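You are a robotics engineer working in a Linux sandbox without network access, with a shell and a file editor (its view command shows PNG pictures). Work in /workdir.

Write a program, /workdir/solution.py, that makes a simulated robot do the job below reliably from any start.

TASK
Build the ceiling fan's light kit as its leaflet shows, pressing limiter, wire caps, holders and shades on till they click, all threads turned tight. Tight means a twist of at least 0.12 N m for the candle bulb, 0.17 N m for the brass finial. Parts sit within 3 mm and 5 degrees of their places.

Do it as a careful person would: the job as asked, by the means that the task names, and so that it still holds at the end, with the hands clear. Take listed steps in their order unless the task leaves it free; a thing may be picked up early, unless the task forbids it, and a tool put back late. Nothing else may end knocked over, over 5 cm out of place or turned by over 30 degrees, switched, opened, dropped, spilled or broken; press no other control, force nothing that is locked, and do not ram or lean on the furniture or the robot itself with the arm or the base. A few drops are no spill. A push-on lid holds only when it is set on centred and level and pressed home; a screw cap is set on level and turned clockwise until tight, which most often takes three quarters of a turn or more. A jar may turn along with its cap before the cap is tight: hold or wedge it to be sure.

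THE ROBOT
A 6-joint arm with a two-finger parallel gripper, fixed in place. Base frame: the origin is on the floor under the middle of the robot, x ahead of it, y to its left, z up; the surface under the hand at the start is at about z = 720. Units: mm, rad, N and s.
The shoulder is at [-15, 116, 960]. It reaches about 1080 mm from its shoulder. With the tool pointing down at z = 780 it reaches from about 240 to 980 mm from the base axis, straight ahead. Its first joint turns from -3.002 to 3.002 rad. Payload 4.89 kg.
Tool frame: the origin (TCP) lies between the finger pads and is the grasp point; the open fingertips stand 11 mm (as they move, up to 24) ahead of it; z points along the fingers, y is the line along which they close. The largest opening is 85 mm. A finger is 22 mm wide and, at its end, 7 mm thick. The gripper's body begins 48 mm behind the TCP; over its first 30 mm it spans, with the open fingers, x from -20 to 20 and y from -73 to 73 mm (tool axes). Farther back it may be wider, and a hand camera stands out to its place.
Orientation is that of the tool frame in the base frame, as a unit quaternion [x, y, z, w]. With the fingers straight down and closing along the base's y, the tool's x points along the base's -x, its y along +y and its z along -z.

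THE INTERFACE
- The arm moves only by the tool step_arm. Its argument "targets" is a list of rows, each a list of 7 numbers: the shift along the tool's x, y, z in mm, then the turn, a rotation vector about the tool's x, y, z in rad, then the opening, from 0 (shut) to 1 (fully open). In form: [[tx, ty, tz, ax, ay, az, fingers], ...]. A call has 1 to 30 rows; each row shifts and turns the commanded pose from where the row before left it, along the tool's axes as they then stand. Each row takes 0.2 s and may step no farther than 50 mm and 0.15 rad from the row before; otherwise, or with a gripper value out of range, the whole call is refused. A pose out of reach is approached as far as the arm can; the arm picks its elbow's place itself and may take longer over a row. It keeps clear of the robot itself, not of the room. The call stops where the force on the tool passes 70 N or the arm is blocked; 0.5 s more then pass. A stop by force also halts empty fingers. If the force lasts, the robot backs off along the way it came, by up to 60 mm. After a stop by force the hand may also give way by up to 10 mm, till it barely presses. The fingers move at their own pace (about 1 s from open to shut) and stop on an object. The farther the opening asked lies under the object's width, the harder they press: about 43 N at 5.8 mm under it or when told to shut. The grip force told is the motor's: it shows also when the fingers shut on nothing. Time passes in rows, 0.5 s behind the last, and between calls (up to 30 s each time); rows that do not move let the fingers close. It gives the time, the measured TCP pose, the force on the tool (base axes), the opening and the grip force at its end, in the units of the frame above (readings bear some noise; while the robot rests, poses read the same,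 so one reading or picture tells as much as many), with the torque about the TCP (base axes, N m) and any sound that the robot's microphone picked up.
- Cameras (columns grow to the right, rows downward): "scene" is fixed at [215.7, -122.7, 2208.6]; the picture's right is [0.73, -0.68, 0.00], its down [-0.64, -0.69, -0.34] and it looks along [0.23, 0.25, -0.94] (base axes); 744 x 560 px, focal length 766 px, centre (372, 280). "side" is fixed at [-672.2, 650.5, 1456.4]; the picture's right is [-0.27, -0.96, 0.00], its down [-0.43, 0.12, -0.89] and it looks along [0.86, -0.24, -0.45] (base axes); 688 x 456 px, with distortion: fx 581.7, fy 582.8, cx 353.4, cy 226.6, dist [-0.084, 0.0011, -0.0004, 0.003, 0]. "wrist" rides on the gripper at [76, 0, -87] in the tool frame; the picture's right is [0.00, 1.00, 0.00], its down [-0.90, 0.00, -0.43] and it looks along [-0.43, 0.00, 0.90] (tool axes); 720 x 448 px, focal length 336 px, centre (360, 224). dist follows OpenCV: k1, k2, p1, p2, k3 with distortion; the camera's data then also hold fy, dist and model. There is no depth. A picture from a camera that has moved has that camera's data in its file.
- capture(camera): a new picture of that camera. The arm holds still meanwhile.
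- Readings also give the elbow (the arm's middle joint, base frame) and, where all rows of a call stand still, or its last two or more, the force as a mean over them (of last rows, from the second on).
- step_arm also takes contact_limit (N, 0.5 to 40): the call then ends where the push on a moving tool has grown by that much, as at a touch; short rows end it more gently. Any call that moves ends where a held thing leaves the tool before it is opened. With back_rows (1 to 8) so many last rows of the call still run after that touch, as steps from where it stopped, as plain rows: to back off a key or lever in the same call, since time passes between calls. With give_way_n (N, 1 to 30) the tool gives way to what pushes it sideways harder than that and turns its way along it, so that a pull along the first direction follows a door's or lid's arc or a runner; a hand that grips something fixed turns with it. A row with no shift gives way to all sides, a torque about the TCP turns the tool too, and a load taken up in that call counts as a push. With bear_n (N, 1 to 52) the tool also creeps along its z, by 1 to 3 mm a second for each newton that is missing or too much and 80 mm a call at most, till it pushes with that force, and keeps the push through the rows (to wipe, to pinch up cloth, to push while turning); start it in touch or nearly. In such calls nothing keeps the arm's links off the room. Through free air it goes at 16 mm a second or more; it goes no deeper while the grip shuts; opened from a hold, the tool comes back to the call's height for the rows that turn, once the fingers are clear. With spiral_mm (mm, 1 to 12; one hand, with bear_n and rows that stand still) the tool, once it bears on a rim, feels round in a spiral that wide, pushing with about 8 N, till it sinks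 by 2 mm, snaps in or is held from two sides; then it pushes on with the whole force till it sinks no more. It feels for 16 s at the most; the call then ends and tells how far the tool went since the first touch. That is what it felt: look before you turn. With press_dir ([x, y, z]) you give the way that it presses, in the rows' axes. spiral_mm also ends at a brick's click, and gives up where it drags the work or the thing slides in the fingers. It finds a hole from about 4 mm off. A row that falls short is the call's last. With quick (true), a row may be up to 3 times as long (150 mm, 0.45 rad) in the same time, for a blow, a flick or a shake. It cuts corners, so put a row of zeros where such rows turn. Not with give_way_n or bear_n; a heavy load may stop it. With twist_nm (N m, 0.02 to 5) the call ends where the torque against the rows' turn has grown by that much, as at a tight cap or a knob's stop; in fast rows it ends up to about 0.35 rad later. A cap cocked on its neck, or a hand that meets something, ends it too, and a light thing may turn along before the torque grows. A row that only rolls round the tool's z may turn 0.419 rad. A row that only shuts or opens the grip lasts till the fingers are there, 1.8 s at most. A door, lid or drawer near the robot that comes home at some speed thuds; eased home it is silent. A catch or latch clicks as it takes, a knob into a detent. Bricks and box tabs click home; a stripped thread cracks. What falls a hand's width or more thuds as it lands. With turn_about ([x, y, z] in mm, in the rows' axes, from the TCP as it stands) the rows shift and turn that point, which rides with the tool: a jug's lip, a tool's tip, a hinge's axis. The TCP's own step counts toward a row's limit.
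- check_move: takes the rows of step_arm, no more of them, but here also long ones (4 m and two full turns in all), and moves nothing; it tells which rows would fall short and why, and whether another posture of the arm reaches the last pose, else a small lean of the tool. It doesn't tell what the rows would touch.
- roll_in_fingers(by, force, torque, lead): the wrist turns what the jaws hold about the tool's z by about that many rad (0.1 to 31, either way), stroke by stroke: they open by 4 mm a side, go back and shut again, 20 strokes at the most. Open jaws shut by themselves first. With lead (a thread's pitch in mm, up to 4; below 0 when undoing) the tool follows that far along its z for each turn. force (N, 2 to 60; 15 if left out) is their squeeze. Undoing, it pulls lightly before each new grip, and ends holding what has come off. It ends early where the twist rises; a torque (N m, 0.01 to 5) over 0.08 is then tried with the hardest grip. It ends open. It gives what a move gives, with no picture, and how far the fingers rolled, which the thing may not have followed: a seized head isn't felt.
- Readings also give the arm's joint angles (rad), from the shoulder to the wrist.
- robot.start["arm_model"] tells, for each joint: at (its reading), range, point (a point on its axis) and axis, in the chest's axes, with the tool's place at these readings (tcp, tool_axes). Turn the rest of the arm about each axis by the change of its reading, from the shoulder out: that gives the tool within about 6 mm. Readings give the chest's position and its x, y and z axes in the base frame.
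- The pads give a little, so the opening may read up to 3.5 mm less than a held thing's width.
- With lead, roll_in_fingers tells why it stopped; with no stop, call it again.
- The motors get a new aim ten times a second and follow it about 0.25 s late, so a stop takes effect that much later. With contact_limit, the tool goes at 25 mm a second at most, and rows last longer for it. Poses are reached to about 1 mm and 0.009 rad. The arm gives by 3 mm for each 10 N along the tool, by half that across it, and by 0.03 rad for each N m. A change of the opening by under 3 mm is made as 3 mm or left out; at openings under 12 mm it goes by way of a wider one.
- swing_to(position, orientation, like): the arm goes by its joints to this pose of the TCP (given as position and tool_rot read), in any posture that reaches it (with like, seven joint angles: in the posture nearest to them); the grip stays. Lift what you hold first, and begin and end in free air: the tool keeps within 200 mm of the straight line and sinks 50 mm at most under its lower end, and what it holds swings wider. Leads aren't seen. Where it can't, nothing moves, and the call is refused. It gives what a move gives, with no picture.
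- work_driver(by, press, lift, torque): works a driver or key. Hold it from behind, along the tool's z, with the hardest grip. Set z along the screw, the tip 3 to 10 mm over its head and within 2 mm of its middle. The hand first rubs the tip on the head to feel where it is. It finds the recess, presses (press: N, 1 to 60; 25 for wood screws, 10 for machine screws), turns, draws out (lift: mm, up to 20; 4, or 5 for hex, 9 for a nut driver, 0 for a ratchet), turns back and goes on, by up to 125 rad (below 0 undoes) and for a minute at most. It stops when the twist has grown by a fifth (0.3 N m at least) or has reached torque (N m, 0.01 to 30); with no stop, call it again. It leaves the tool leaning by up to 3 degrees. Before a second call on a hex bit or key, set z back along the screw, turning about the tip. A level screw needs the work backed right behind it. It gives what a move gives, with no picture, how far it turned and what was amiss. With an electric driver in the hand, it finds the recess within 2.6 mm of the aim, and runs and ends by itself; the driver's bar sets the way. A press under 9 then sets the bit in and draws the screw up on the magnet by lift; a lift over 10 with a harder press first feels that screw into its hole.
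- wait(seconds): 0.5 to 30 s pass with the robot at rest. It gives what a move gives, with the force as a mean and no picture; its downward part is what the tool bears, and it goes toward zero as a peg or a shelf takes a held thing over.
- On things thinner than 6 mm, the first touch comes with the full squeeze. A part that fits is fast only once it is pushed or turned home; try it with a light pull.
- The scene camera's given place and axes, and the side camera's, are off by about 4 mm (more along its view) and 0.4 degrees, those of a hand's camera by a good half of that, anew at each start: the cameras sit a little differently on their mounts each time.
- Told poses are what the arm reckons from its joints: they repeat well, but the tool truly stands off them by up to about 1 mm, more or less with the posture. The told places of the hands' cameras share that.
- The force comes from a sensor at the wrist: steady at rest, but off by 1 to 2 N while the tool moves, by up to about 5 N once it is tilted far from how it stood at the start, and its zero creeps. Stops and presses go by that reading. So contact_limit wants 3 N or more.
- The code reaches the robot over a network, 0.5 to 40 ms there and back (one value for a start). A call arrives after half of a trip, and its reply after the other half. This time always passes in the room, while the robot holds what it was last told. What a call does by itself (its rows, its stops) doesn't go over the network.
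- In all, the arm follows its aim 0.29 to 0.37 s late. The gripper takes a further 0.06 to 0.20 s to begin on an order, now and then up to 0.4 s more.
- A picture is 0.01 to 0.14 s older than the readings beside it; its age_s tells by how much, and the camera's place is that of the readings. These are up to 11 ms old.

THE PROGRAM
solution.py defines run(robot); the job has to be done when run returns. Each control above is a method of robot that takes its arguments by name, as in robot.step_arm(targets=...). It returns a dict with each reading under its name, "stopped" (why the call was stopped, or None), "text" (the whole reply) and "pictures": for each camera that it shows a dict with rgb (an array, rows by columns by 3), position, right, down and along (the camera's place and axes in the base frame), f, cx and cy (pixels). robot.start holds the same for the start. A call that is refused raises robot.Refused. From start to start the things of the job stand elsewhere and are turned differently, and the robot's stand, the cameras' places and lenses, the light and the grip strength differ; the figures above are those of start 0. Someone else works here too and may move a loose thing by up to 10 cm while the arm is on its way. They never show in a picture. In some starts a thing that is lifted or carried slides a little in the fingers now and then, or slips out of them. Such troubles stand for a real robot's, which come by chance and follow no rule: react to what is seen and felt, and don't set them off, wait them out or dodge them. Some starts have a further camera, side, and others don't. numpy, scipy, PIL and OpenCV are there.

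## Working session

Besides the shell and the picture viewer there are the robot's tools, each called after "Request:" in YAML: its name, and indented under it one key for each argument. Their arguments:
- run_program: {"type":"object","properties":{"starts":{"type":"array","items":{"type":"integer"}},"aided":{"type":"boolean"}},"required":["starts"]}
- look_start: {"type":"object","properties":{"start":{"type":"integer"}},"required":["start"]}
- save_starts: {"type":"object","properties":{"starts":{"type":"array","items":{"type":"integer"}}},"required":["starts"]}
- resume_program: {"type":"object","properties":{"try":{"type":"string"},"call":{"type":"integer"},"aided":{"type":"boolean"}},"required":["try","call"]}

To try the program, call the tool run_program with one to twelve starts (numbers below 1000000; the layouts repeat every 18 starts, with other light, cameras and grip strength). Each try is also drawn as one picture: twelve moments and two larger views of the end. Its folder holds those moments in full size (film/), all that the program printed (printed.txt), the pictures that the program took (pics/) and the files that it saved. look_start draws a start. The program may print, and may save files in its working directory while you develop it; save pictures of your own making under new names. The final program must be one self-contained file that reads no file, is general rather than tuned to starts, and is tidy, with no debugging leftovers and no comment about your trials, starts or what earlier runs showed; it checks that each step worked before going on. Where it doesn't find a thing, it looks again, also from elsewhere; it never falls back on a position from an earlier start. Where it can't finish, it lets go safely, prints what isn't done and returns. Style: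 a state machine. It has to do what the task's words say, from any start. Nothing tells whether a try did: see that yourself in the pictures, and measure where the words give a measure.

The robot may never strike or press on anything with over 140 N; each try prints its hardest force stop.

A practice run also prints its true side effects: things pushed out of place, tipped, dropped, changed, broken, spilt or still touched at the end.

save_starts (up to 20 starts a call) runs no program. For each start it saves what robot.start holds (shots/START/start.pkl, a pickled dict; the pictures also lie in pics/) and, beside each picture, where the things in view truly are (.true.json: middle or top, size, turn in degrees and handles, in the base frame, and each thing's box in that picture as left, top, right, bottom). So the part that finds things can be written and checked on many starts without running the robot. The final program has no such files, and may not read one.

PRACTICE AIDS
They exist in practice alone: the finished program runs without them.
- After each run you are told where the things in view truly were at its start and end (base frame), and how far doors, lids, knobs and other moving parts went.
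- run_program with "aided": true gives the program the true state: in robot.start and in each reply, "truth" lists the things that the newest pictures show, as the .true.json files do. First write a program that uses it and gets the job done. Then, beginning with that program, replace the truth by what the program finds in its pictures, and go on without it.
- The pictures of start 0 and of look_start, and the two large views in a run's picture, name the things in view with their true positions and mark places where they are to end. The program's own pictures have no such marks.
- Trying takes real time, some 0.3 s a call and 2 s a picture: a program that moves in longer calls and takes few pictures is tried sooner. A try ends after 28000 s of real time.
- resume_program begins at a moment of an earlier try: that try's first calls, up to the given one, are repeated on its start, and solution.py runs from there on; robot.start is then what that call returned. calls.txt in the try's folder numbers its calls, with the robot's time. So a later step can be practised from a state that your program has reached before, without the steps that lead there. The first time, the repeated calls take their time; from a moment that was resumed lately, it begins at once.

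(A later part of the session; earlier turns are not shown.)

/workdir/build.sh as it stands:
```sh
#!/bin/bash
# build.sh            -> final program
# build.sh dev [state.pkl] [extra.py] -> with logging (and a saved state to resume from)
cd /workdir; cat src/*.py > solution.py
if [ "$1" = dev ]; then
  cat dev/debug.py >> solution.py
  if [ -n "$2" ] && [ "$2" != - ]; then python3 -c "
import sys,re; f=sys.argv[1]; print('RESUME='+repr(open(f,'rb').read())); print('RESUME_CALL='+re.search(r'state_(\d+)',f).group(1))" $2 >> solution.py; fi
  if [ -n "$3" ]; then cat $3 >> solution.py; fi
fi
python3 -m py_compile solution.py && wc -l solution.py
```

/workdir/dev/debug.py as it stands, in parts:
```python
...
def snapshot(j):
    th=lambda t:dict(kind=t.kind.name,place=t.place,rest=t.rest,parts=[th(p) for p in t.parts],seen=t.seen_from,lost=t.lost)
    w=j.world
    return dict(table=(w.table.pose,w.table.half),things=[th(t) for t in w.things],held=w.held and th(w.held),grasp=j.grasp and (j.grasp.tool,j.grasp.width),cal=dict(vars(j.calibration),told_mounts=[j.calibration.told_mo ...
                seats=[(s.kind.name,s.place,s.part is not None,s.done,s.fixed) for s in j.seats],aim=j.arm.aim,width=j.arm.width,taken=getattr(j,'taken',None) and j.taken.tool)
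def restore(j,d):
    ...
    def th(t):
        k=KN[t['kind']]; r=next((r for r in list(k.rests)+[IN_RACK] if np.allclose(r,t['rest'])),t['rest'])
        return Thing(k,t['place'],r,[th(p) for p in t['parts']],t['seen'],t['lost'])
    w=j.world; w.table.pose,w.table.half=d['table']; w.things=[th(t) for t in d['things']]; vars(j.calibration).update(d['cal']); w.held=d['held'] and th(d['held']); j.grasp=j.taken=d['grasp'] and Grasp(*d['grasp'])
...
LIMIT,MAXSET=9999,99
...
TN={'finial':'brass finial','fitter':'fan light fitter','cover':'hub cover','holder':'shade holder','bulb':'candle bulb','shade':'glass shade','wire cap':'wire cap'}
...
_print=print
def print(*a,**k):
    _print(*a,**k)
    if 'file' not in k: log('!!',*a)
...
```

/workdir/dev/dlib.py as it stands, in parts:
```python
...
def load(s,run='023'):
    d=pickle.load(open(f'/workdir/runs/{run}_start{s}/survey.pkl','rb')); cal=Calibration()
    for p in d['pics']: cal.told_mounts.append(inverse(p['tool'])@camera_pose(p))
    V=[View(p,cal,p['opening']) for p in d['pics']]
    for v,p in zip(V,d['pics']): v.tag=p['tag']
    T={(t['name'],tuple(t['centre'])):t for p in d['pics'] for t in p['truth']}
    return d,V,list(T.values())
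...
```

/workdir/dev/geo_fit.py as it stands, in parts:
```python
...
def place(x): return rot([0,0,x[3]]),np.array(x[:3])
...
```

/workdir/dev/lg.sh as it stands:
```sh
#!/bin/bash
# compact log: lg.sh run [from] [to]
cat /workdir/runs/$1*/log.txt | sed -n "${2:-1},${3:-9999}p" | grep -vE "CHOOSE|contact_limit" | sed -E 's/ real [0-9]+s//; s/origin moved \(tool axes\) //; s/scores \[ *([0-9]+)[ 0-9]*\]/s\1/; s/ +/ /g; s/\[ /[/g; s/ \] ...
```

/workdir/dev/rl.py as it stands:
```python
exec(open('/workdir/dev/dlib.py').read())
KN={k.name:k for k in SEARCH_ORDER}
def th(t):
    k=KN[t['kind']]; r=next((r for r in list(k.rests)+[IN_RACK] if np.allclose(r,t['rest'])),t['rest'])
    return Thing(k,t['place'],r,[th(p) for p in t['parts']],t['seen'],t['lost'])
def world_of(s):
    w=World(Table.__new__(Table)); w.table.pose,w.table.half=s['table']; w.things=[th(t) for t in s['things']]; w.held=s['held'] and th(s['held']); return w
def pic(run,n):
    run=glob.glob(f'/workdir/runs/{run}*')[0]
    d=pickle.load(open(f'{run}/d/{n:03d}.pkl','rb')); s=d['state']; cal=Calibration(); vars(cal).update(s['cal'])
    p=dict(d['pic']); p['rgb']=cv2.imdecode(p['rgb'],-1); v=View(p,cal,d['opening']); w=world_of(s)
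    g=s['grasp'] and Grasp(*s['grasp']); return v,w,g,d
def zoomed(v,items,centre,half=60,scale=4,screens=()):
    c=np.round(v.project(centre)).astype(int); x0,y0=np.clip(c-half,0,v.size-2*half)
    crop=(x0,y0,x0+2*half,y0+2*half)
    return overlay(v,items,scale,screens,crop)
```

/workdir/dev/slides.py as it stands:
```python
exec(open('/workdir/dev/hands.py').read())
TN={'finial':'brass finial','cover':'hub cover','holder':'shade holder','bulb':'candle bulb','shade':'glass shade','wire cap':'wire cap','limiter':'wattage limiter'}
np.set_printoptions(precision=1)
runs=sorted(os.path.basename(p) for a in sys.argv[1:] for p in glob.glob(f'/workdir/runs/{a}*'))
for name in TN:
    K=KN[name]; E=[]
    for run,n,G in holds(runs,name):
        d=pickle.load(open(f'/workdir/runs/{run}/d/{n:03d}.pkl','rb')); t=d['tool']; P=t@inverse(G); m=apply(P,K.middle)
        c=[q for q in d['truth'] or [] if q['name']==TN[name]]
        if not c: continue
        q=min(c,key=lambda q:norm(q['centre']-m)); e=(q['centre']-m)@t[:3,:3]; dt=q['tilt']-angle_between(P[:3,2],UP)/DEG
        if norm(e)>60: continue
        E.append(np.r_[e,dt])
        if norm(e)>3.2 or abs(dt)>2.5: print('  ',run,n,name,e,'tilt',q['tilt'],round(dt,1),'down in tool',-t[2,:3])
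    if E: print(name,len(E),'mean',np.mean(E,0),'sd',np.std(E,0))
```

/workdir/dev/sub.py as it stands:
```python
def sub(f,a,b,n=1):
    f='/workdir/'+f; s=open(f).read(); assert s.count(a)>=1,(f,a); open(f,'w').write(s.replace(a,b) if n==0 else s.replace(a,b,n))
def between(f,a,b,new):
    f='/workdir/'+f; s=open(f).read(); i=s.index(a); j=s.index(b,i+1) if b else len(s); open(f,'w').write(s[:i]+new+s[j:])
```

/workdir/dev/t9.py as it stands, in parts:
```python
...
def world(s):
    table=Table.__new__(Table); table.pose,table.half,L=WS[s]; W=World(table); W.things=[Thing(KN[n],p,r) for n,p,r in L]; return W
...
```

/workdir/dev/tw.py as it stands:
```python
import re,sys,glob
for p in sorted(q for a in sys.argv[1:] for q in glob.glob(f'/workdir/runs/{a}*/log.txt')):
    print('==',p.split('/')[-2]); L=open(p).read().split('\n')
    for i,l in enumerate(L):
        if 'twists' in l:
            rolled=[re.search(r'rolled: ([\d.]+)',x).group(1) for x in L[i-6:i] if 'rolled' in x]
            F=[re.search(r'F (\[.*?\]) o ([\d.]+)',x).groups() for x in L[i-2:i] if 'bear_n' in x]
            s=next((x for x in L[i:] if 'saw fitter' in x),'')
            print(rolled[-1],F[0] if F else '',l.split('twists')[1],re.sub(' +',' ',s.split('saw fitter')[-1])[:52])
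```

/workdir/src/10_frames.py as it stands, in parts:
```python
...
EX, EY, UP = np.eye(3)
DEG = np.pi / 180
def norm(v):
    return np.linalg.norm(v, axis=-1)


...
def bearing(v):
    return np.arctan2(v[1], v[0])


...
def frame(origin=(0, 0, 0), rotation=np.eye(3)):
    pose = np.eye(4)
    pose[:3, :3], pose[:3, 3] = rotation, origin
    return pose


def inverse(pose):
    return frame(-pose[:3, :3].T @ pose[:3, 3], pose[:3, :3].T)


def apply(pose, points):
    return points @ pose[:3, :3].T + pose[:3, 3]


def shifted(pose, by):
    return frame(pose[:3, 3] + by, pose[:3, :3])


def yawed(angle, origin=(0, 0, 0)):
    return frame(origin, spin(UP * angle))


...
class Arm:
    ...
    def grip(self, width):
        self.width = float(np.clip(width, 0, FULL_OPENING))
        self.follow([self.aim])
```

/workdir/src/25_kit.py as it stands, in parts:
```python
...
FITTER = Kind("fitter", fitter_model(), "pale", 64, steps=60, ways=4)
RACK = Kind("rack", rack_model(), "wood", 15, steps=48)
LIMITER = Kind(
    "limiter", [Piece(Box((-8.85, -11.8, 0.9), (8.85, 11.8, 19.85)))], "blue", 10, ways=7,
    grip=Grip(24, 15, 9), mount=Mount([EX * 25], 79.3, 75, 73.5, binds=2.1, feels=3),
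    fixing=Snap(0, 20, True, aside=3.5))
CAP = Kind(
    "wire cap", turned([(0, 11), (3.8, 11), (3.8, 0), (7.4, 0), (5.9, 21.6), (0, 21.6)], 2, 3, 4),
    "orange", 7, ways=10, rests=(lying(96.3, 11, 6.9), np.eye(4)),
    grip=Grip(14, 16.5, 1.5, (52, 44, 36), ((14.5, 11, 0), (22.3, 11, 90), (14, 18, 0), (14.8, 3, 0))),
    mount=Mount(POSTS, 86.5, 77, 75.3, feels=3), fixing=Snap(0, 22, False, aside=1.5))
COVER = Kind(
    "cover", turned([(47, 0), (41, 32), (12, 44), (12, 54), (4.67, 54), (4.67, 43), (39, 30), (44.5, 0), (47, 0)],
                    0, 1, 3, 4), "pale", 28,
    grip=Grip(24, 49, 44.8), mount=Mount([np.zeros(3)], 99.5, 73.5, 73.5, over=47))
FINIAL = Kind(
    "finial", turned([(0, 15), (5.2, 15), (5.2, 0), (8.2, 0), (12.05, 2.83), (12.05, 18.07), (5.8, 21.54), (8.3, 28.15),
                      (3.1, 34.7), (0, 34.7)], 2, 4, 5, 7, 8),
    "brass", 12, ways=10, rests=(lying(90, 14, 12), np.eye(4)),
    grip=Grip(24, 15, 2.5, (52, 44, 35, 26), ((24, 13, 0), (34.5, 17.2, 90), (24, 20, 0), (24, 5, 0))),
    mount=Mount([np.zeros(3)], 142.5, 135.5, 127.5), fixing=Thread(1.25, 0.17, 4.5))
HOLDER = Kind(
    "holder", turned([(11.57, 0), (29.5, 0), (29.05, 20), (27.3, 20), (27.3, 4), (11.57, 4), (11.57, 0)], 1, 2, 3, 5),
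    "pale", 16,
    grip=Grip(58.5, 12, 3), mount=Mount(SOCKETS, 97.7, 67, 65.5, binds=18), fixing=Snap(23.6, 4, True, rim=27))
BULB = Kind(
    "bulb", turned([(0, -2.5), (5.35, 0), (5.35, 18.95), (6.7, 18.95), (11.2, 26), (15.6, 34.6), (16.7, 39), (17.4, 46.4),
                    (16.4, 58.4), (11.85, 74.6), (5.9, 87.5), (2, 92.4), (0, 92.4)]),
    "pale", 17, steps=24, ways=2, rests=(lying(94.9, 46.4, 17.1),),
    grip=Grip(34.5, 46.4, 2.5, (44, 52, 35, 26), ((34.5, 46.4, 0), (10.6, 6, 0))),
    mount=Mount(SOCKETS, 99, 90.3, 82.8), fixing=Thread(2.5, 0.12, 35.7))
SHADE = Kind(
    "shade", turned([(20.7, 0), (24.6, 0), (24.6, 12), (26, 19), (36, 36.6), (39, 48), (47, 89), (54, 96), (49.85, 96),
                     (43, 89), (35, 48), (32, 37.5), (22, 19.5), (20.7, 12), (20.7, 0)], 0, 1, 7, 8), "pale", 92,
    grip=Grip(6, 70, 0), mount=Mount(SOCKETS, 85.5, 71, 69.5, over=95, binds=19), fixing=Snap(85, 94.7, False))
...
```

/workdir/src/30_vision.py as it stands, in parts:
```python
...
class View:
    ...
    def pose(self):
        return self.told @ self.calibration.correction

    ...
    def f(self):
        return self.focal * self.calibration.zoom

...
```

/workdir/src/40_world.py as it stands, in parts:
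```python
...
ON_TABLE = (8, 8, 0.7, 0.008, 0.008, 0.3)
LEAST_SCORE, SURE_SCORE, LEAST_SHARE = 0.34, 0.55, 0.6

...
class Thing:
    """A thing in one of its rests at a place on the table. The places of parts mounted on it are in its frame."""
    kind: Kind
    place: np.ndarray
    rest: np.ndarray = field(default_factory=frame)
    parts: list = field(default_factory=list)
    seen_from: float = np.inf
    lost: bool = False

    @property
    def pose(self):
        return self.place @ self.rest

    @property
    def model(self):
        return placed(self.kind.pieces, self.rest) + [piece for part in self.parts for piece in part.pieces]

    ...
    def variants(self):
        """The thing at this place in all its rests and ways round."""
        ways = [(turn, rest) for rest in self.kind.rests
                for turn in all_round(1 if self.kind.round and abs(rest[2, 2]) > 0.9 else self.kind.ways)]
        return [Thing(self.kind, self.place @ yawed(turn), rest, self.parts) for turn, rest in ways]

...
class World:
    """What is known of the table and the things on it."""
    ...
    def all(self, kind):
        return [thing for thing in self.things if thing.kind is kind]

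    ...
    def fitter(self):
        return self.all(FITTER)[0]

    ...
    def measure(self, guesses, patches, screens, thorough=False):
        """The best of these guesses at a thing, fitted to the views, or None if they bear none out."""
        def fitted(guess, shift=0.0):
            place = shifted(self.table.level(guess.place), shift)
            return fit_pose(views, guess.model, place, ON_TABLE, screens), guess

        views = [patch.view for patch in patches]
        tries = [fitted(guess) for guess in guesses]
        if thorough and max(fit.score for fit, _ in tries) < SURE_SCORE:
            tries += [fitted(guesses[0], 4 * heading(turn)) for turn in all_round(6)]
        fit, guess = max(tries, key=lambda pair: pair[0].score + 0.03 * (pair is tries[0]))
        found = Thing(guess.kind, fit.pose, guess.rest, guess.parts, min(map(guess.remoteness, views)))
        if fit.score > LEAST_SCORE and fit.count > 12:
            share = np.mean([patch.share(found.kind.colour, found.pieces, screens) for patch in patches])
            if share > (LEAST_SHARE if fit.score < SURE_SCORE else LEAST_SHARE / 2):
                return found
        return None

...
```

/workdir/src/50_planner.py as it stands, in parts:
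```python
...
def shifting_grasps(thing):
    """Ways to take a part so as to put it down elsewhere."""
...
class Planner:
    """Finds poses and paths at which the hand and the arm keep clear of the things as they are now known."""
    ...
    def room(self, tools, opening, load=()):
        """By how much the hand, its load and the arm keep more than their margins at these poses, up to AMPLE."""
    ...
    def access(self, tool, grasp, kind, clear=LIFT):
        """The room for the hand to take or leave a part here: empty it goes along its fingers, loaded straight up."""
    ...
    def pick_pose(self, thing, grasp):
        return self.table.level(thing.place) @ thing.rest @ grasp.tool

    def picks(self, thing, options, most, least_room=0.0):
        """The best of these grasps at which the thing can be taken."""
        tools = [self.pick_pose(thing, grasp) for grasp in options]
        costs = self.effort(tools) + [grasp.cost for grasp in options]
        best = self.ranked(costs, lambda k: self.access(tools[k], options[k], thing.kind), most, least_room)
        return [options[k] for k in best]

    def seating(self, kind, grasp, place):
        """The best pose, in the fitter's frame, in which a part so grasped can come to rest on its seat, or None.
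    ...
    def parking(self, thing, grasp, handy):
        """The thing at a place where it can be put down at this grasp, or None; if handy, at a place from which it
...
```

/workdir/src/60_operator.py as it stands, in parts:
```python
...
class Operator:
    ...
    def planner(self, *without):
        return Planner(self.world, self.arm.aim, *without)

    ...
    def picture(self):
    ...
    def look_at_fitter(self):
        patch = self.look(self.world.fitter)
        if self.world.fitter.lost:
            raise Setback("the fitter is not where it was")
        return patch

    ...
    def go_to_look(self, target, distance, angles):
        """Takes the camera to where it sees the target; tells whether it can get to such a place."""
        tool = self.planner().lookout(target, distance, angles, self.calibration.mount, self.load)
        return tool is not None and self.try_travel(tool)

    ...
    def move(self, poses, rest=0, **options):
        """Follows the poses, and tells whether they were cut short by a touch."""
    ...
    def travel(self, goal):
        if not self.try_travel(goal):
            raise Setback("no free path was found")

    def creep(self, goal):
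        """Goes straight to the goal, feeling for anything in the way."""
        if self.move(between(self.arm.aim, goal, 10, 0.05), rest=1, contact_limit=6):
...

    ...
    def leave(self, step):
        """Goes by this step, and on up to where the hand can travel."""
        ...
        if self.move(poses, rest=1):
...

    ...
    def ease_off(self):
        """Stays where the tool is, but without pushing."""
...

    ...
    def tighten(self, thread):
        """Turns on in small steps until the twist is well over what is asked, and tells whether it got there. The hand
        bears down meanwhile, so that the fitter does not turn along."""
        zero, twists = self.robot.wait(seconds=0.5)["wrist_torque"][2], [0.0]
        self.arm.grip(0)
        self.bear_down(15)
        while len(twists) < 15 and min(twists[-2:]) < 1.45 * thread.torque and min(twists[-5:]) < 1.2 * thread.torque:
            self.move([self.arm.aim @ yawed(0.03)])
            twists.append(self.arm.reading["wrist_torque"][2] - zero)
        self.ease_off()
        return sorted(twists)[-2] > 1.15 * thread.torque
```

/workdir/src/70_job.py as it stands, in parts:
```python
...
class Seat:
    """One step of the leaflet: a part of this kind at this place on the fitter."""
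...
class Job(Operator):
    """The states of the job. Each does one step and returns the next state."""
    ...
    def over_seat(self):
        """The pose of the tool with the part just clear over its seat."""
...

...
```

```bash
cd /workdir && ls runs/042_start14/*.pkl; python3 - <<'E'
exec(open('dev/rl.py').read())
s=pickle.load(open('runs/042_start14/state_114.pkl','rb')); w=world_of(s); t=w.all(CAP)[0]; R=w.all(RACK)[0]
print(t.middle, apply(inverse(R.place),apply(t.pose,np.array([[0,0,0],[0,0,21.6]]))))
P=Planner(w,s['aim'],t); out=[]
for g in shifting_grasps(t):
    tool=P.pick_pose(t,g); out.append((round(P.access(tool,g,CAP),1),round(P.room([tool],g.opening),1),round(g.cost,1),g.width))
print(sorted(out,reverse=True)[:12])
for g in P.picks(t,shifting_grasps(t),3): print(g.width,g.cost,P.parking(t,g,True),P.parking(t,g,False))
E
```

```text
runs/042_start14/state_101.pkl
runs/042_start14/state_112.pkl
runs/042_start14/state_114.pkl
runs/042_start14/state_33.pkl
runs/042_start14/state_49.pkl
runs/042_start14/state_71.pkl
runs/042_start14/state_72.pkl
runs/042_start14/state_79.pkl
runs/042_start14/state_80.pkl
[720.18   7.58 728.8 ] [[-129.9   -10.89    8.61]
 [-119.94    8.15    6.41]]
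[(np.float64(-4.4), np.float64(-4.4), np.float64(10.6), 14.8), (np.float64(-4.4), np.float64(-4.4), np.float64(9.3), 14.8), (np.float64(-4.5), np.float64(-4.5), np.float64(1.5), 22.3), (np.float64(-4.5), np.float64(-4.5), np.float64(1.5), 22.3), (np.float64(-5.1), np.float64(-5.1), np.float64(3.2), 22.3), (np.float64(-5.1), np.float64(-5.1), np.float64(3.2), 22.3), (np.float64(-5.1), np.float64(-5.1), np.float64(3.2), 22.3), (np.float64(-5.1), np.float64(-5.1), np.float64(3.2), 22.3), (np.float64(-5.4), np.float64(-5.4), np.float64(6.3), 22.3), (np.float64(-5.5), np.float64(-5.5), np.float64(4.8), 22.3), (np.float64(-5.5), np.float64(-5.5), np.float64(4.8), 22.3), (np.float64(-6.0), np.float64(-6.0), np.float64(7.8), 14.8)]
```

```bash
cd /workdir && python3 - <<'E'
exec(open('dev/sub.py').read())
sub('src/40_world.py','''    """A thing in one of its rests at a place on the table. The places of parts mounted on it are in its frame."""''',
'''    """A thing in one of its rests at a place on the table. The places of parts mounted on it are in its frame. Its lead
    says how much better this rest has matched the pictures so far than any other."""''')
sub('src/40_world.py','''    seen_from: float = np.inf
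''','''    seen_from: float = np.inf
    lead: float = 0.0
''')
sub('src/40_world.py','''        return [Thing(self.kind, self.place @ yawed(turn), rest, self.parts) for turn, rest in ways]''',
'''        return [Thing(self.kind, self.place @ yawed(turn), rest, self.parts, lead=self.lead * (rest is self.rest))
                for turn, rest in ways]''')
sub('src/40_world.py','''        fit, guess = max(tries, key=lambda pair: pair[0].score + 0.03 * (pair is tries[0]))
        found = Thing(guess.kind, fit.pose, guess.rest, guess.parts, min(map(guess.remoteness, views)))
''','''        merits = {pair: pair[0].score + pair[1].lead + 0.03 * (pair is tries[0]) for pair in tries}
        fit, guess = best = max(tries, key=merits.get)
        rivals = [merits[pair] for pair in tries if pair[1].rest is not guess.rest]
        lead = min(merits[best] - max(rivals), MOST_LEAD) if rivals else guess.lead
        found = Thing(guess.kind, fit.pose, guess.rest, guess.parts, min(map(guess.remoteness, views)), lead)
''')
sub('src/40_world.py','LEAST_SCORE, SURE_SCORE, LEAST_SHARE = 0.34, 0.55, 0.6','LEAST_SCORE, SURE_SCORE, MOST_LEAD, LEAST_SHARE = 0.34, 0.55, 0.2, 0.6')
sub('dev/debug.py',"seen=t.seen_from,lost=t.lost","seen=t.seen_from,lost=t.lost,lead=t.lead")
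sub('dev/debug.py',"t['seen'],t['lost'])","t['seen'],t.get('lead',0),t['lost'])")
sub('dev/rl.py',"t['seen'],t['lost'])","t['seen'],t.get('lead',0),t['lost'])")
E
grep -n "Thing(" src/*.py | cut -c1-170; python3 dev/slides.py 042 | cut -c1-150; dev/lg.sh 042_start11 | grep -B12 -A3 '!!' | cut -c1-150 | head -90
```

```text
src/40_world.py:42:        return Thing(self.kind, self.place, self.rest, [part for part in self.parts if part not in parts])
src/40_world.py:48:        return [Thing(self.kind, self.place @ yawed(turn), rest, self.parts, lead=self.lead * (rest is self.rest))
src/40_world.py:98:        found = Thing(guess.kind, fit.pose, guess.rest, guess.parts, min(map(guess.remoteness, views)), lead)
src/40_world.py:108:        places = likely_places(kind, Thing(kind, frame(), parts=parts).model, patches, self.table)
src/40_world.py:109:        groups = [Thing(kind, place, parts=parts).variants() for place in places[:max(self.missing(kind), 0) + 2]]
src/40_world.py:111:            groups += [[Thing(kind, rack.place @ frame(hole), IN_RACK)] for rack in self.all(RACK) for hole in RACK_HOLES]
src/50_planner.py:212:            trials = [Thing(thing.kind, yawed(turn, spot), thing.rest) for turn in all_round(16)]
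src/70_job.py:218:        seat.part, seat.fixed = Thing(seat.kind, self.seat_pose), not seat.kind.fixing or self.arm.clicks > seat.clicks
cover 14 mean [ 0.1  0.4  0.6 -0.3] sd [0.6 0.7 0.3 0.1]
holder 49 mean [ 0.2 -0.1  0.6 -0.1] sd [0.6 0.5 0.5 0.4]
   042_start11 90 bulb [-2.4 -0.2  2.2] tilt 1 0.6 down in tool [0.9 0.  0.4]
   042_start13 98 bulb [-4.  -0.5  2.5] tilt 96 1.0 down in tool [-0.  0.  1.]
   042_start13 108 bulb [0.4 2.4 2.7] tilt 93 -1.8 down in tool [ 0.  -0.7  0.7]
   042_start13 111 bulb [-1.4 -0.2  2. ] tilt 3 2.9 down in tool [0.8 0.  0.6]
   042_start13 112 bulb [-1.5 -0.   2.7] tilt 3 2.9 down in tool [0.8 0.  0.6]
   042_start19 105 bulb [ 3.4 -1.2  3.9] tilt 0 -0.4 down in tool [0.9 0.  0.5]
   042_start19 106 bulb [ 4.  -0.9  3.1] tilt 3 2.4 down in tool [0.9 0.  0.5]
   042_start19 107 bulb [ 4.3 -0.7  3.5] tilt 3 2.4 down in tool [0.9 0.  0.5]
bulb 52 mean [-0.2 -0.   1.5  0.2] sd [1.4 0.6 1.  0.9]
shade 40 mean [ 0.  -0.2  0.6  0. ] sd [0.7 0.5 0.4 0.5]
   042_start13 34 wire cap [0.7 0.  2.3] tilt 3 2.7 down in tool [ 0.7 -0.   0.7]
   042_start13 35 wire cap [ 0.7 -0.6  1.8] tilt 3 2.6 down in tool [ 0.7 -0.   0.7]
   042_start17 35 wire cap [ 0.4  0.6 -0.4] tilt 90 -6.5 down in tool [0. 0. 1.]
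wire cap 38 mean [-0.1 -0.   0.8  0.2] sd [0.7 0.5 0.6 1.4]
c574 p121 SCREW bulb
c576 p122 saw fitter [1.5 0.6 -0.5 0.3 -0.2 0.5] score 0.54 n1116 te [0.2 -0.2 -0.1] tilt 0/0
c576 p122 part off home [-0.1 -0.2 6.5] tilt 0.9 4 0.61 93 te [-0.2 0.5 1.1] tilt 0/1
c579 p123 saw fitter [-0.3 -0.1 0.2 0. 0.2 0.] score 0.52 n918 te [0.3 -0.1 -0.3] tilt 0/0
c581 p123 feel short 0.4 F [-0.2, -1.5, 0.5]
c582 p123 roll_in_fingers {'by': 12.566370614359172, 'force': 15, 'torque': 0.08, 'lead': 2.5} [450.8, 207.9, 864.9] F [-0.8, -0.3, 0.3] o 47.5 finger
c583 p123 roll_in_fingers {'by': 12.566370614359172, 'force': 15, 'torque': 0.08, 'lead': 2.5} [451.0, 208.6, 863.4] F [-0.4, -0.9, 0.8] o 47.1 finger
c586 p123 {'bear_n': 15} [451.0, 208.7, 863.6] F [-3.3, -1.3, 14.4] o 33.8 
c593 p123 twists [0.02, 0.01, -0.01, 0.17, 0.16, 0.17, 0.17, 0.2, 0.22, 0.18] True
c595 p123 CHECK bulb
c597 p124 saw fitter [0.5 0.1 0. -0.3 -0.3 -0.3] score 0.50 n1104 te [0.1 -0.7 -0.4] tilt 0/0
c597 p124 part off home [0.1 -0.5 4.2] tilt 1.3 4 0.75 95 te [1.4 1. -3.7] tilt 0/1
c597 p124 !! bulb: it does not sit at its place
c597 p124 RECOVER bulb
c597 p124 SCREW bulb
c599 p125 saw fitter [1.4 0.5 -0.1 0.3 -0.8 0.1] score 0.52 n997 te [-0.4 -0.7 -0.2] tilt 0/1
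c599 p125 part off home [-0.2 -0.4 1.6] tilt 1.3 4 0.73 96 te [0 0.3 0.6] tilt 0/0
c602 p126 saw fitter [-1. -0.1 0.1 0. 0.6 0] score 0.57 n788 te [0 -0.6 -0.3] tilt 0/0
c604 p126 feel short 0.3 F [-0.4, -1.2, 0.9]
c605 p126 roll_in_fingers {'by': 12.566370614359172, 'force': 15, 'torque': 0.08, 'lead': 2.5} [450.6, 208.6, 863.6] F [-1.1, -0.4, 1.4] o 47.5 finger
c608 p126 {'bear_n': 15} [450.6, 208.6, 863.7] F [-4.3, -0.9, 14.6] o 32.3 
c611 p126 twists [0.01, 0.04, 0.05, 0.22, 0.22, 0.22] True
c613 p126 CHECK bulb
c616 p127 saw fitter [-1.1 -0.5 0.2 -0.1 0.4 0] score 0.57 n987 te [0.5 -0.3 -0.6] tilt 0/0
c616 p127 part off home [0.1 -0.1 3.5] tilt 0.6 4 0.84 56 te [0.5 1.2 -3.6] tilt 0/1
c616 p127 !! bulb: it does not sit at its place
c616 p127 RECOVER bulb
c616 p127 SCREW bulb
c618 p128 saw fitter [1.7 0.7 -0.2 0.1 -0.8 0] score 0.55 n987 te [-0.2 -0.8 -0.4] tilt 0/1
--
c662 p136 feel short 5.8 F [0.3, -1.2, 2.0]
c663 p136 {'bear_n': 24} [675.1, 196.4, 890.9] F [-1.8, -0.5, 19.8] o 87.0 
c664 p136 {'bear_n': 32} [674.8, 196.8, 889.8] F [-3.8, -2.0, 33.1] o 87.8 heard: snap
c666 p136 {} [673.9, 196.2, 920.5] F [-0.6, -0.8, 0.8] o 85.1 stopped in row 4: the held thing left the tool; the commanded pose is now the measured o
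c667 p136 CHECK shade
c669 p137 saw fitter [-0.7 0.9 -0.6 0.1 0.3 0.1] score 0.54 n1045 te [0.8 0.7 0.3] tilt 0/0
c669 p137 part off home [0.4 0.1 1.4] tilt 0.3 6 0.7 345 te [0.6 -0.1 0.3] tilt 0/0
c669 p137 plan shade [505.7 493.3 769.2] seat w 6 lean 24
c669 p137 FETCH shade
c671 p138 saw shade [0.9 0.6 -0.7 0.2 0 -0.1] score 0.72 n293 te [-1.6 0.3 -0.6] tilt 0/0
c674 p139 saw shade [-0.8 -0.7 -0.6 -0.1 0. 3.4] score 0.66 n370 te [-0.8 0.9 0.] tilt 0/0
c676 p139 feel short 0.3 F [-0.2, 0.9, 3.1]
c678 p139 !! shade: the fingers did not close on the shade
c678 p139 RECOVER shade
c679 p139 plan shade [505.8 493.1 768.] seat w 6 lean 24
c679 p139 FETCH shade
--
c768 p157 SNAP shade
c770 p158 saw fitter [0.1 -0.4 -0.6 0 0.1 0.] score 0.60 n970 te [0 0.3 -0.1] tilt 0/0
c770 p158 part off home [0. 0. 1.4] tilt 0.0 6 0.73 388 te [-0.4 0.3 -0.3] tilt 0/0
c773 p159 saw fitter [0.1 -0.1 0 0 0. 0.] score 0.60 n825 te [-0.1 0.3 -0.1] tilt 0/0
c775 p159 feel short 3.0 F [-1.0, -1.2, 1.2]
c776 p159 {'bear_n': 24} [452.4, 209.5, 890.3] F [-3.1, -1.4, 23.2] o 86.6 heard: snap
c778 p159 {} [452.4, 209.6, 916.7] F [-0.5, -1.0, 0.9] o 85.1 stopped in row 3: the held thing left the tool; the commanded pose is now the measured o
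c779 p159 CHECK shade
c781 p160 saw fitter [0.4 -0.2 0.1 -0.1 -0.3 0.] score 0.55 n1091 te [-0.1 0.3 -0.2] tilt 0/0
c781 p160 part off home [-0.2 -0.1 1.] tilt 0.2 6 0.73 353 te [-0.2 0.3 -0.3] tilt 0/0
c781 p160 INSPECT shade
c783 p161 saw fitter [-1.6 -0.5 0.7 0 0.4 -0.1] score 0.56 n1271 te [1. 0.8 -0.9] tilt 0/0
c783 p161 !! The light kit is built.
c783 p161 END real 2028
```

```bash
cd /workdir && grep -n "c678\|c677" runs/042_start11/log.txt | cut -c1-250; sed -n 675,680p runs/042_start11/calls.txt; dev/lg.sh 042_start11 | grep -A22 "c678 p139 !!" | cut -c1-150 | tail -18; for r in 041_start* 042_start*; do :; done; for r in runs/04[12]_*; do echo -n "$(basename $r): "; grep -A3 "CHECK bulb" $r/log.txt | grep "part off" | sed -E 's/.*home \[ *[-0-9.]+ +[-0-9.]+ +([-0-9.]+) *\].*/\1/' | tr '\n' ' '; echo; done; python3 dev/tw.py 042 2>/dev/null | cut -c1-200 | head -50
```

```text
463:[1862s c678 p139] !! shade: the fingers did not close on the shade
464:[1862s c678 p139] RECOVER shade real 1835s
675 1856.4 s step_arm
676 1859.9 s step_arm
677 1861.2 s step_arm
678 1862.5 s step_arm
679 1864.8 s step_arm
680 1867.0 s step_arm
c684 p141 saw shade [-0.8 -0.6 -0.5 -0.1 0 1.8] score 0.67 n366 te [-0.1 0.3 -0.1] tilt 0/0
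c686 p141 feel short 0.7 F [0.7, 1.0, 2.8]
c688 p141 CARRY shade
c690 p141 in hand: [-0.5 0.2 0.9 0.1 0.3 -0.7] still 0.62 slid 0.62 358 te [0.6 -0.1 0] tilt 1/1
c690 p142 saw fitter [0.9 0.1 1.2 -0.2 -0.2 -0.3] score 0.51 n698 te [0.1 0.3 -0.9] tilt 0/0
c692 p142 INSERT shade
c693 p142 in hand: [-0.1 -0.2 0.3 0.1 0 -0.1] still 0.62 slid 0.62 359 te [0.5 -0.9 -0.5] tilt 0/0
c693 p143 saw fitter [0.3 -0.1 -0.1 0 -0.1 0.] score 0.51 n694 te [-0.1 0.4 -0.9] tilt 0/0
c697 p143 feel short 6.3 F [0.5, 0.6, 3.2]
c699 p143 SNAP shade
c701 p144 saw fitter [0.2 -0.1 -0.8 0.2 -0.1 0.1] score 0.58 n981 te [-0.2 0.7 0] tilt 0/0
c701 p144 part off home [0 0 1.4] tilt 0.0 6 0.71 388 te [-0.4 1. -0.1] tilt 0/0
c704 p145 saw fitter [-0.2 -0.2 0.1 0 0. 0] score 0.59 n839 te [0 0.9 -0.1] tilt 0/0
c706 p145 feel short 4.1 F [-1.0, -0.9, 1.4]
c707 p145 {'bear_n': 24} [569.7, 314.3, 890.0] F [-3.6, -2.9, 21.1] o 87.0 heard: snap
c709 p145 {} [569.7, 314.4, 917.2] F [-0.7, -1.6, 1.1] o 85.1 stopped in row 3: the held thing left the tool; the commanded pose is now the measured o
c710 p145 CHECK shade
c714 p146 saw fitter [0.3 -0.8 0.4 -0.6 -0.1 0.2] score 0.54 n770 te [-0.2 1. -0.6] tilt 0/0
041_start10: 0.2 1. -0.1 0.9 
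041_start12: 0.8 0.6 0.8 1. 
041_start18: 
041_start7: 0.2 -0.4 0.5 -0.4 
041_start8: 1.5 0.2 0.3 0.9 
041_start9: 0.2 -0. -0. 0.2 
042_start11: 3. 1.3 0.6 4.2 3.5 0.3 
042_start13: 0.6 0.4 0.4 2.6 
042_start14: 
042_start15: 1.8 -0.2 0.5 0.4 
042_start16: 
042_start17: 
042_start19: 1.2 -0.4 -0.4 -0. 
042_start23: -0.2 -0.2 -0.5 -0.3 
== 042_start11
0.017 ('[-3.2, -1.0, 14.8]', '23.9')  [0.0, 0.0, -0.03, 0.13, 0.13, 0.21, 0.2, 0.21, 0.27, 0.28, 0.25] True  [-0.2 -0.1 -0. -0.4 0. -0.1] score 0.54 n944 truth-
5.655 ('[-4.1, -1.3, 15.9]', '33.4')  [0.0, 0.0, -0.01, 0.16, 0.18, 0.18, 0.04] True  [ 0.7 0.1 -0.5 0. -0.1 -0.3] score 0.49 n923 truth-
5.725 ('[-3.4, -2.2, 13.8]', '32.3')  [0.0, 0.03, 0.01, 0.18, 0.18, 0.02] True  [-0.5 0.2 0.5 -0.2 0. -0.6] score 0.53 n916 truth-e
5.655 ('[-2.9, -0.4, 15.5]', '32.7')  [0.01, -0.04, -0.07, 0.17, 0.13, 0.2, 0.2, 0.03] True  [ 2.8 -0.8 0.1 -0.2 -0.2 -1.4] score 0.50 n787 trut
5.882 ('[-3.3, -1.3, 14.4]', '33.8')  [0.02, 0.01, -0.01, 0.17, 0.16, 0.17, 0.17, 0.2, 0.22, 0.18] True  [ 0.5 0.1 0. -0.3 -0.3 -0.3] score 0.50 n1104 truth
0.0 ('[-4.3, -0.9, 14.6]', '32.3')  [0.01, 0.04, 0.05, 0.22, 0.22, 0.22] True  [-1.1 -0.5 0.2 -0.1 0.4 -0. ] score 0.57 n987 truth
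0.0 ('[-3.6, -1.7, 14.3]', '32.3')  [0.0, 0.01, 0.01, 0.25, 0.22, 0.21] True  [-0.2 -2.5 -0.4 -0.4 0.2 -1.3] score 0.50 n972 trut
== 042_start13
0.0 ('[-3.6, -0.7, 15.1]', '24.8')  [-0.01, 0.0, -0.03, 0.12, 0.11, 0.08, 0.08, 0.07, 0.07, 0.1, 0.07, 0.06, 0.15, 0.15, 0.19, 0.22, 0.25, 0.19] True  [-0.7 -0.1 0.5 0.1 0.6 -0.1] score 0.50 n947 trut
5.463 ('[-3.4, 0.4, 15.4]', '33.7')  [-0.01, -0.01, 0.0, 0.13, 0.13, 0.16, 0.21, 0.2, 0.2] True  [-0.2 -0.5 0.7 0.1 0.3 -0.3] score 0.43 n1007 truth
5.847 ('[-3.8, -0.8, 13.9]', '33.3')  [-0.04, -0.04, -0.1, 0.14, 0.16, -0.05] True  [ 0.1 0.6 -0.1 0.1 -0. -0.1] score 0.45 n863 truth-
5.637 ('[-3.9, 0.7, 15.1]', '33.7')  [-0.01, 0.01, 0.03, 0.16, 0.16, 0.18, 0.19, 0.19] True  [ 0.5 -1.1 0.4 -0. 0.3 -0.2] score 0.42 n845 truth-
6.196 ('[-3.0, -0.1, 14.0]', '33.7')  [0.01, -0.02, 0.01, 0.12, 0.15, 0.16, 0.18, 0.18, 0.18, 0.21, 0.18] True  [ 0.8 -4.7 -0.2 -0.4 -1.1 -2.6] score 0.45 n1048 tr
== 042_start14
== 042_start15
0.14 ('[-3.6, 0.0, 13.7]', '24.0')  [0.0, 0.01, -0.02, 0.14, 0.18, 0.2, 0.25, 0.24, 0.3, 0.34, -0.02] True  [-0.4 0.6 0.5 0.6 0.1 -0. ] score 0.53 n936 truth-e
5.69 ('[-4.2, 0.7, 16.1]', '33.2')  [0.02, 0.02, 0.02, 0.16, 0.18, 0.16, 0.22, 0.22, 0.0] True  [ 0.7 1.2 -0.4 0.4 0. 0.1] score 0.56 n792 truth-es
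5.707 ('[-3.4, -0.2, 14.6]', '34.0')  [0.0, 0.01, -0.06, 0.17, 0.19, 0.21, 0.01] True  [-0.2 0.2 0.4 0.2 0.1 -0.1] score 0.49 n935 truth-e
5.655 ('[-4.0, 1.5, 16.1]', '32.8')  [0.01, -0.03, -0.07, 0.17, 0.18, 0.18, 0.19, 0.18, 0.03] True  [ 1. -0.6 0.5 0.1 -0.1 -0.6] score 0.53 n797 truth-
5.864 ('[-3.4, 1.1, 14.8]', '34.0')  [-0.01, 0.0, 0.04, 0.16, 0.18, 0.19, 0.03] True  [-0.4 0.2 -0.3 -0.1 0.2 -0. ] score 0.52 n1079 trut
== 042_start16
== 042_start17
11.711 ('[-4.1, -0.2, 15.5]', '24.8')  [-0.03, -0.1, -0.09, 0.04, 0.03, -0.04, -0.05, -0.01, 0.1, 0.18, 0.21, 0.24, 0.25, -0.05] True  [-0.1 -0.1 -0.5 -0.2 0.1 -0.1] score 0.62 n932 trut
== 042_start19
1.082 ('[-3.1, 0.5, 15.2]', '24.0')  [0.01, -0.01, -0.01, 0.21, 0.21, 0.27, 0.32, 0.01] True  [-0.7 0.1 -0.5 -0. 0.3 -0.4] score 0.55 n918 truth-
5.707 ('[-3.4, -0.1, 15.3]', '34.0')  [0.01, 0.01, 0.0, 0.15, 0.14, 0.13, 0.15, 0.19, 0.18, 0.19, 0.2, 0.18] True  [-1. 4.1 -0.7 -0.6 0.2 -2. ] score 0.38 n999 truth-
5.306 ('[-3.4, -0.9, 16.6]', '34.0')  [-0.02, -0.02, -0.04, 0.12, 0.12, 0.13, 0.14, 0.16, 0.14, 0.19, 0.17] True  [-0.3 0.6 0.1 0.1 0.2 -0.4] score 0.56 n424 truth-e
5.533 ('[-3.0, 0.5, 14.6]', '34.0')  [-0.03, -0.03, -0.02, 0.14, 0.15, 0.18, 0.04] True  [-0.7 -1. 0.4 -0.1 0.4 0. ] score 0.53 n699 truth-e
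5.166 ('[-2.8, -0.3, 15.9]', '32.7')  [-0.03, -0.1, -0.14, 0.14, 0.13, 0.14, 0.1, 0.18, 0.15, -0.04] True  [-0.4 -0.2 0.1 -0.1 0.1 -0.2] score 0.53 n941 truth
== 042_start23
11.711 ('[-3.3, -1.3, 14.3]', '25.0')  [0.01, -0.02, -0.05, 0.03, 0.08, 0.03, 0.09, 0.0, 0.03, 0.14, 0.14, 0.2, 0.19, 0.24, 0.27, 0.28, 0.19] True  [-0.3 -0.5 -0. -0.1 0.2 0. ] score 0.58 n903 truth-
5.672 ('[-2.5, -1.1, 15.2]', '32.8')  [0.01, 0.03, 0.04, 0.17, 0.2, 0.23, 0.02] True  [-0.9 0.3 0.3 0.2 0.3 -0.6] score 0.56 n1042 truth-
5.899 ('[-2.5, -1.4, 14.2]', '32.4')  [0.0, 0.0, -0.02, 0.17, 0.19, 0.23, 0.04] True  [ 0.1 0.5 0. 0. -0.3 -0.7] score 0.56 n928 truth-es
5.847 ('[-2.5, -0.1, 15.1]', '32.4')  [0.02, 0.04, 0.09, 0.17, 0.17, 0.18, 0.2, 0.19, 0.04] True  [ 0.1 -0.5 -0.2 0.1 -0.2 0. ] score 0.57 n839 truth
5.637 ('[-3.1, -1.0, 16.2]', '33.9')  [0.01, 0.02, 0.01, 0.13, 0.14, 0.16, 0.19, 0.19, 0.16] True  [ 0.4 -0.1 0.1 -0. -0.1 -0.3] score 0.57 n1070 trut
```

```bash
cd /workdir && python3 - <<'E'
exec(open('dev/sub.py').read())
sub('src/60_operator.py','''        while len(twists) < 15 and min(twists[-2:]) < 1.45 * thread.torque and min(twists[-5:]) < 1.2 * thread.torque:
            self.move([self.arm.aim @ yawed(0.03)])
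            twists.append(self.arm.reading["wrist_torque"][2] - zero)
        self.ease_off()
        return sorted(twists)[-2] > 1.15 * thread.torque''','''        for _ in range(22):
            self.move([self.arm.aim @ yawed(0.03)])
            twists.append((self.arm.reading["wrist_torque"][2] - zero) / thread.torque)
            if min(twists[-2:]) > 1.45 or min(twists[-5:]) > 1.25 or sum(twist > 1 for twist in twists) > 11:
                break
        self.ease_off()
        return sorted(twists)[-2] > 1.15''')
E
cat > dev/drop.py <<'E'
LIMIT=3000; MAXSET=20
TN['limiter']='wattage limiter'
def _drop_carry(j):
    kind=j.seat.kind; k=CUR['k']=CUR.get('k',int(abs(j.world.fitter.place[0,3]))%4)+1
    mode=k%4
    if j.goal!='seat' or kind is HOLDER and sum(s.done for s in j.seats if s.kind is HOLDER)<2: CUR['k']-=1; return _carry(j)
    j.seat_pose=j.planner().seating(kind,j.grasp,j.seat.place)
    if mode>0:
        hover=j.planner().hover(j.over_seat(),j.load); j.travel(hover)
        if mode>1: j.look_at_fitter(); j.creep(j.over_seat() if mode==3 else shifted(j.over_seat(),UP*0.4*(hover[2,3]-j.over_seat()[2,3])))
    P=j.arm.pose@inverse(j.grasp.tool); m=apply(P,kind.middle); F=j.world.fitter.place
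    j.world.held=None; j.arm.grip(j.grasp.width+4); a=j.arm.reading['text'].partition('heard')[2][:30]; r=j.robot.wait(seconds=2); a+=r['text'].partition('heard')[2][:30]
    j.leave(UP*40); j.go_to_look(m*(1,1,0)+UP*760,330,[(t*DEG,bearing(-m)) for t in (10,20,30)]); j.picture()
    c=sorted([t for t in CUR['truth'] if t['name']==TN[kind.name]],key=lambda t:norm((t['centre']-m)[:2]))[:1]
    _print('DROP',kind.name,['table','hover','mid','low'][mode],'foot',round(P[2,3]-720),'pic',CUR['n'],'->',[(np.round(t['centre']-m*(1,1,0)-UP*720).tolist(),t['tilt']) for t in c],a.strip())
    j.seat.done=True; return j.choose
_carry=Job.carry; Job.carry=_drop_carry
_sv=Job.survey
def _survey(j):
    r=_sv(j); by=lambda k:[s for s in j.seats if s.kind is k]; H=by(HOLDER)
    j.seats=by(LIMITER)+by(CAP)+H+[Seat(BULB,H[i].place) for i in (0,0,0,0)]+[Seat(SHADE,H[i].place) for i in (1,1)]+by(COVER)+by(FINIAL); return r
Job.survey=_survey
World.missing=(lambda f:lambda w,k:0 if CUR.get('k') is not None and k is not FITTER else f(w,k))(World.missing)
_ws=World.search
World.search=lambda w,*a,**k:None if CUR.get('k') is not None else _ws(w,*a,**k)
E
./build.sh dev - dev/drop.py
```

```text
2144 solution.py
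```

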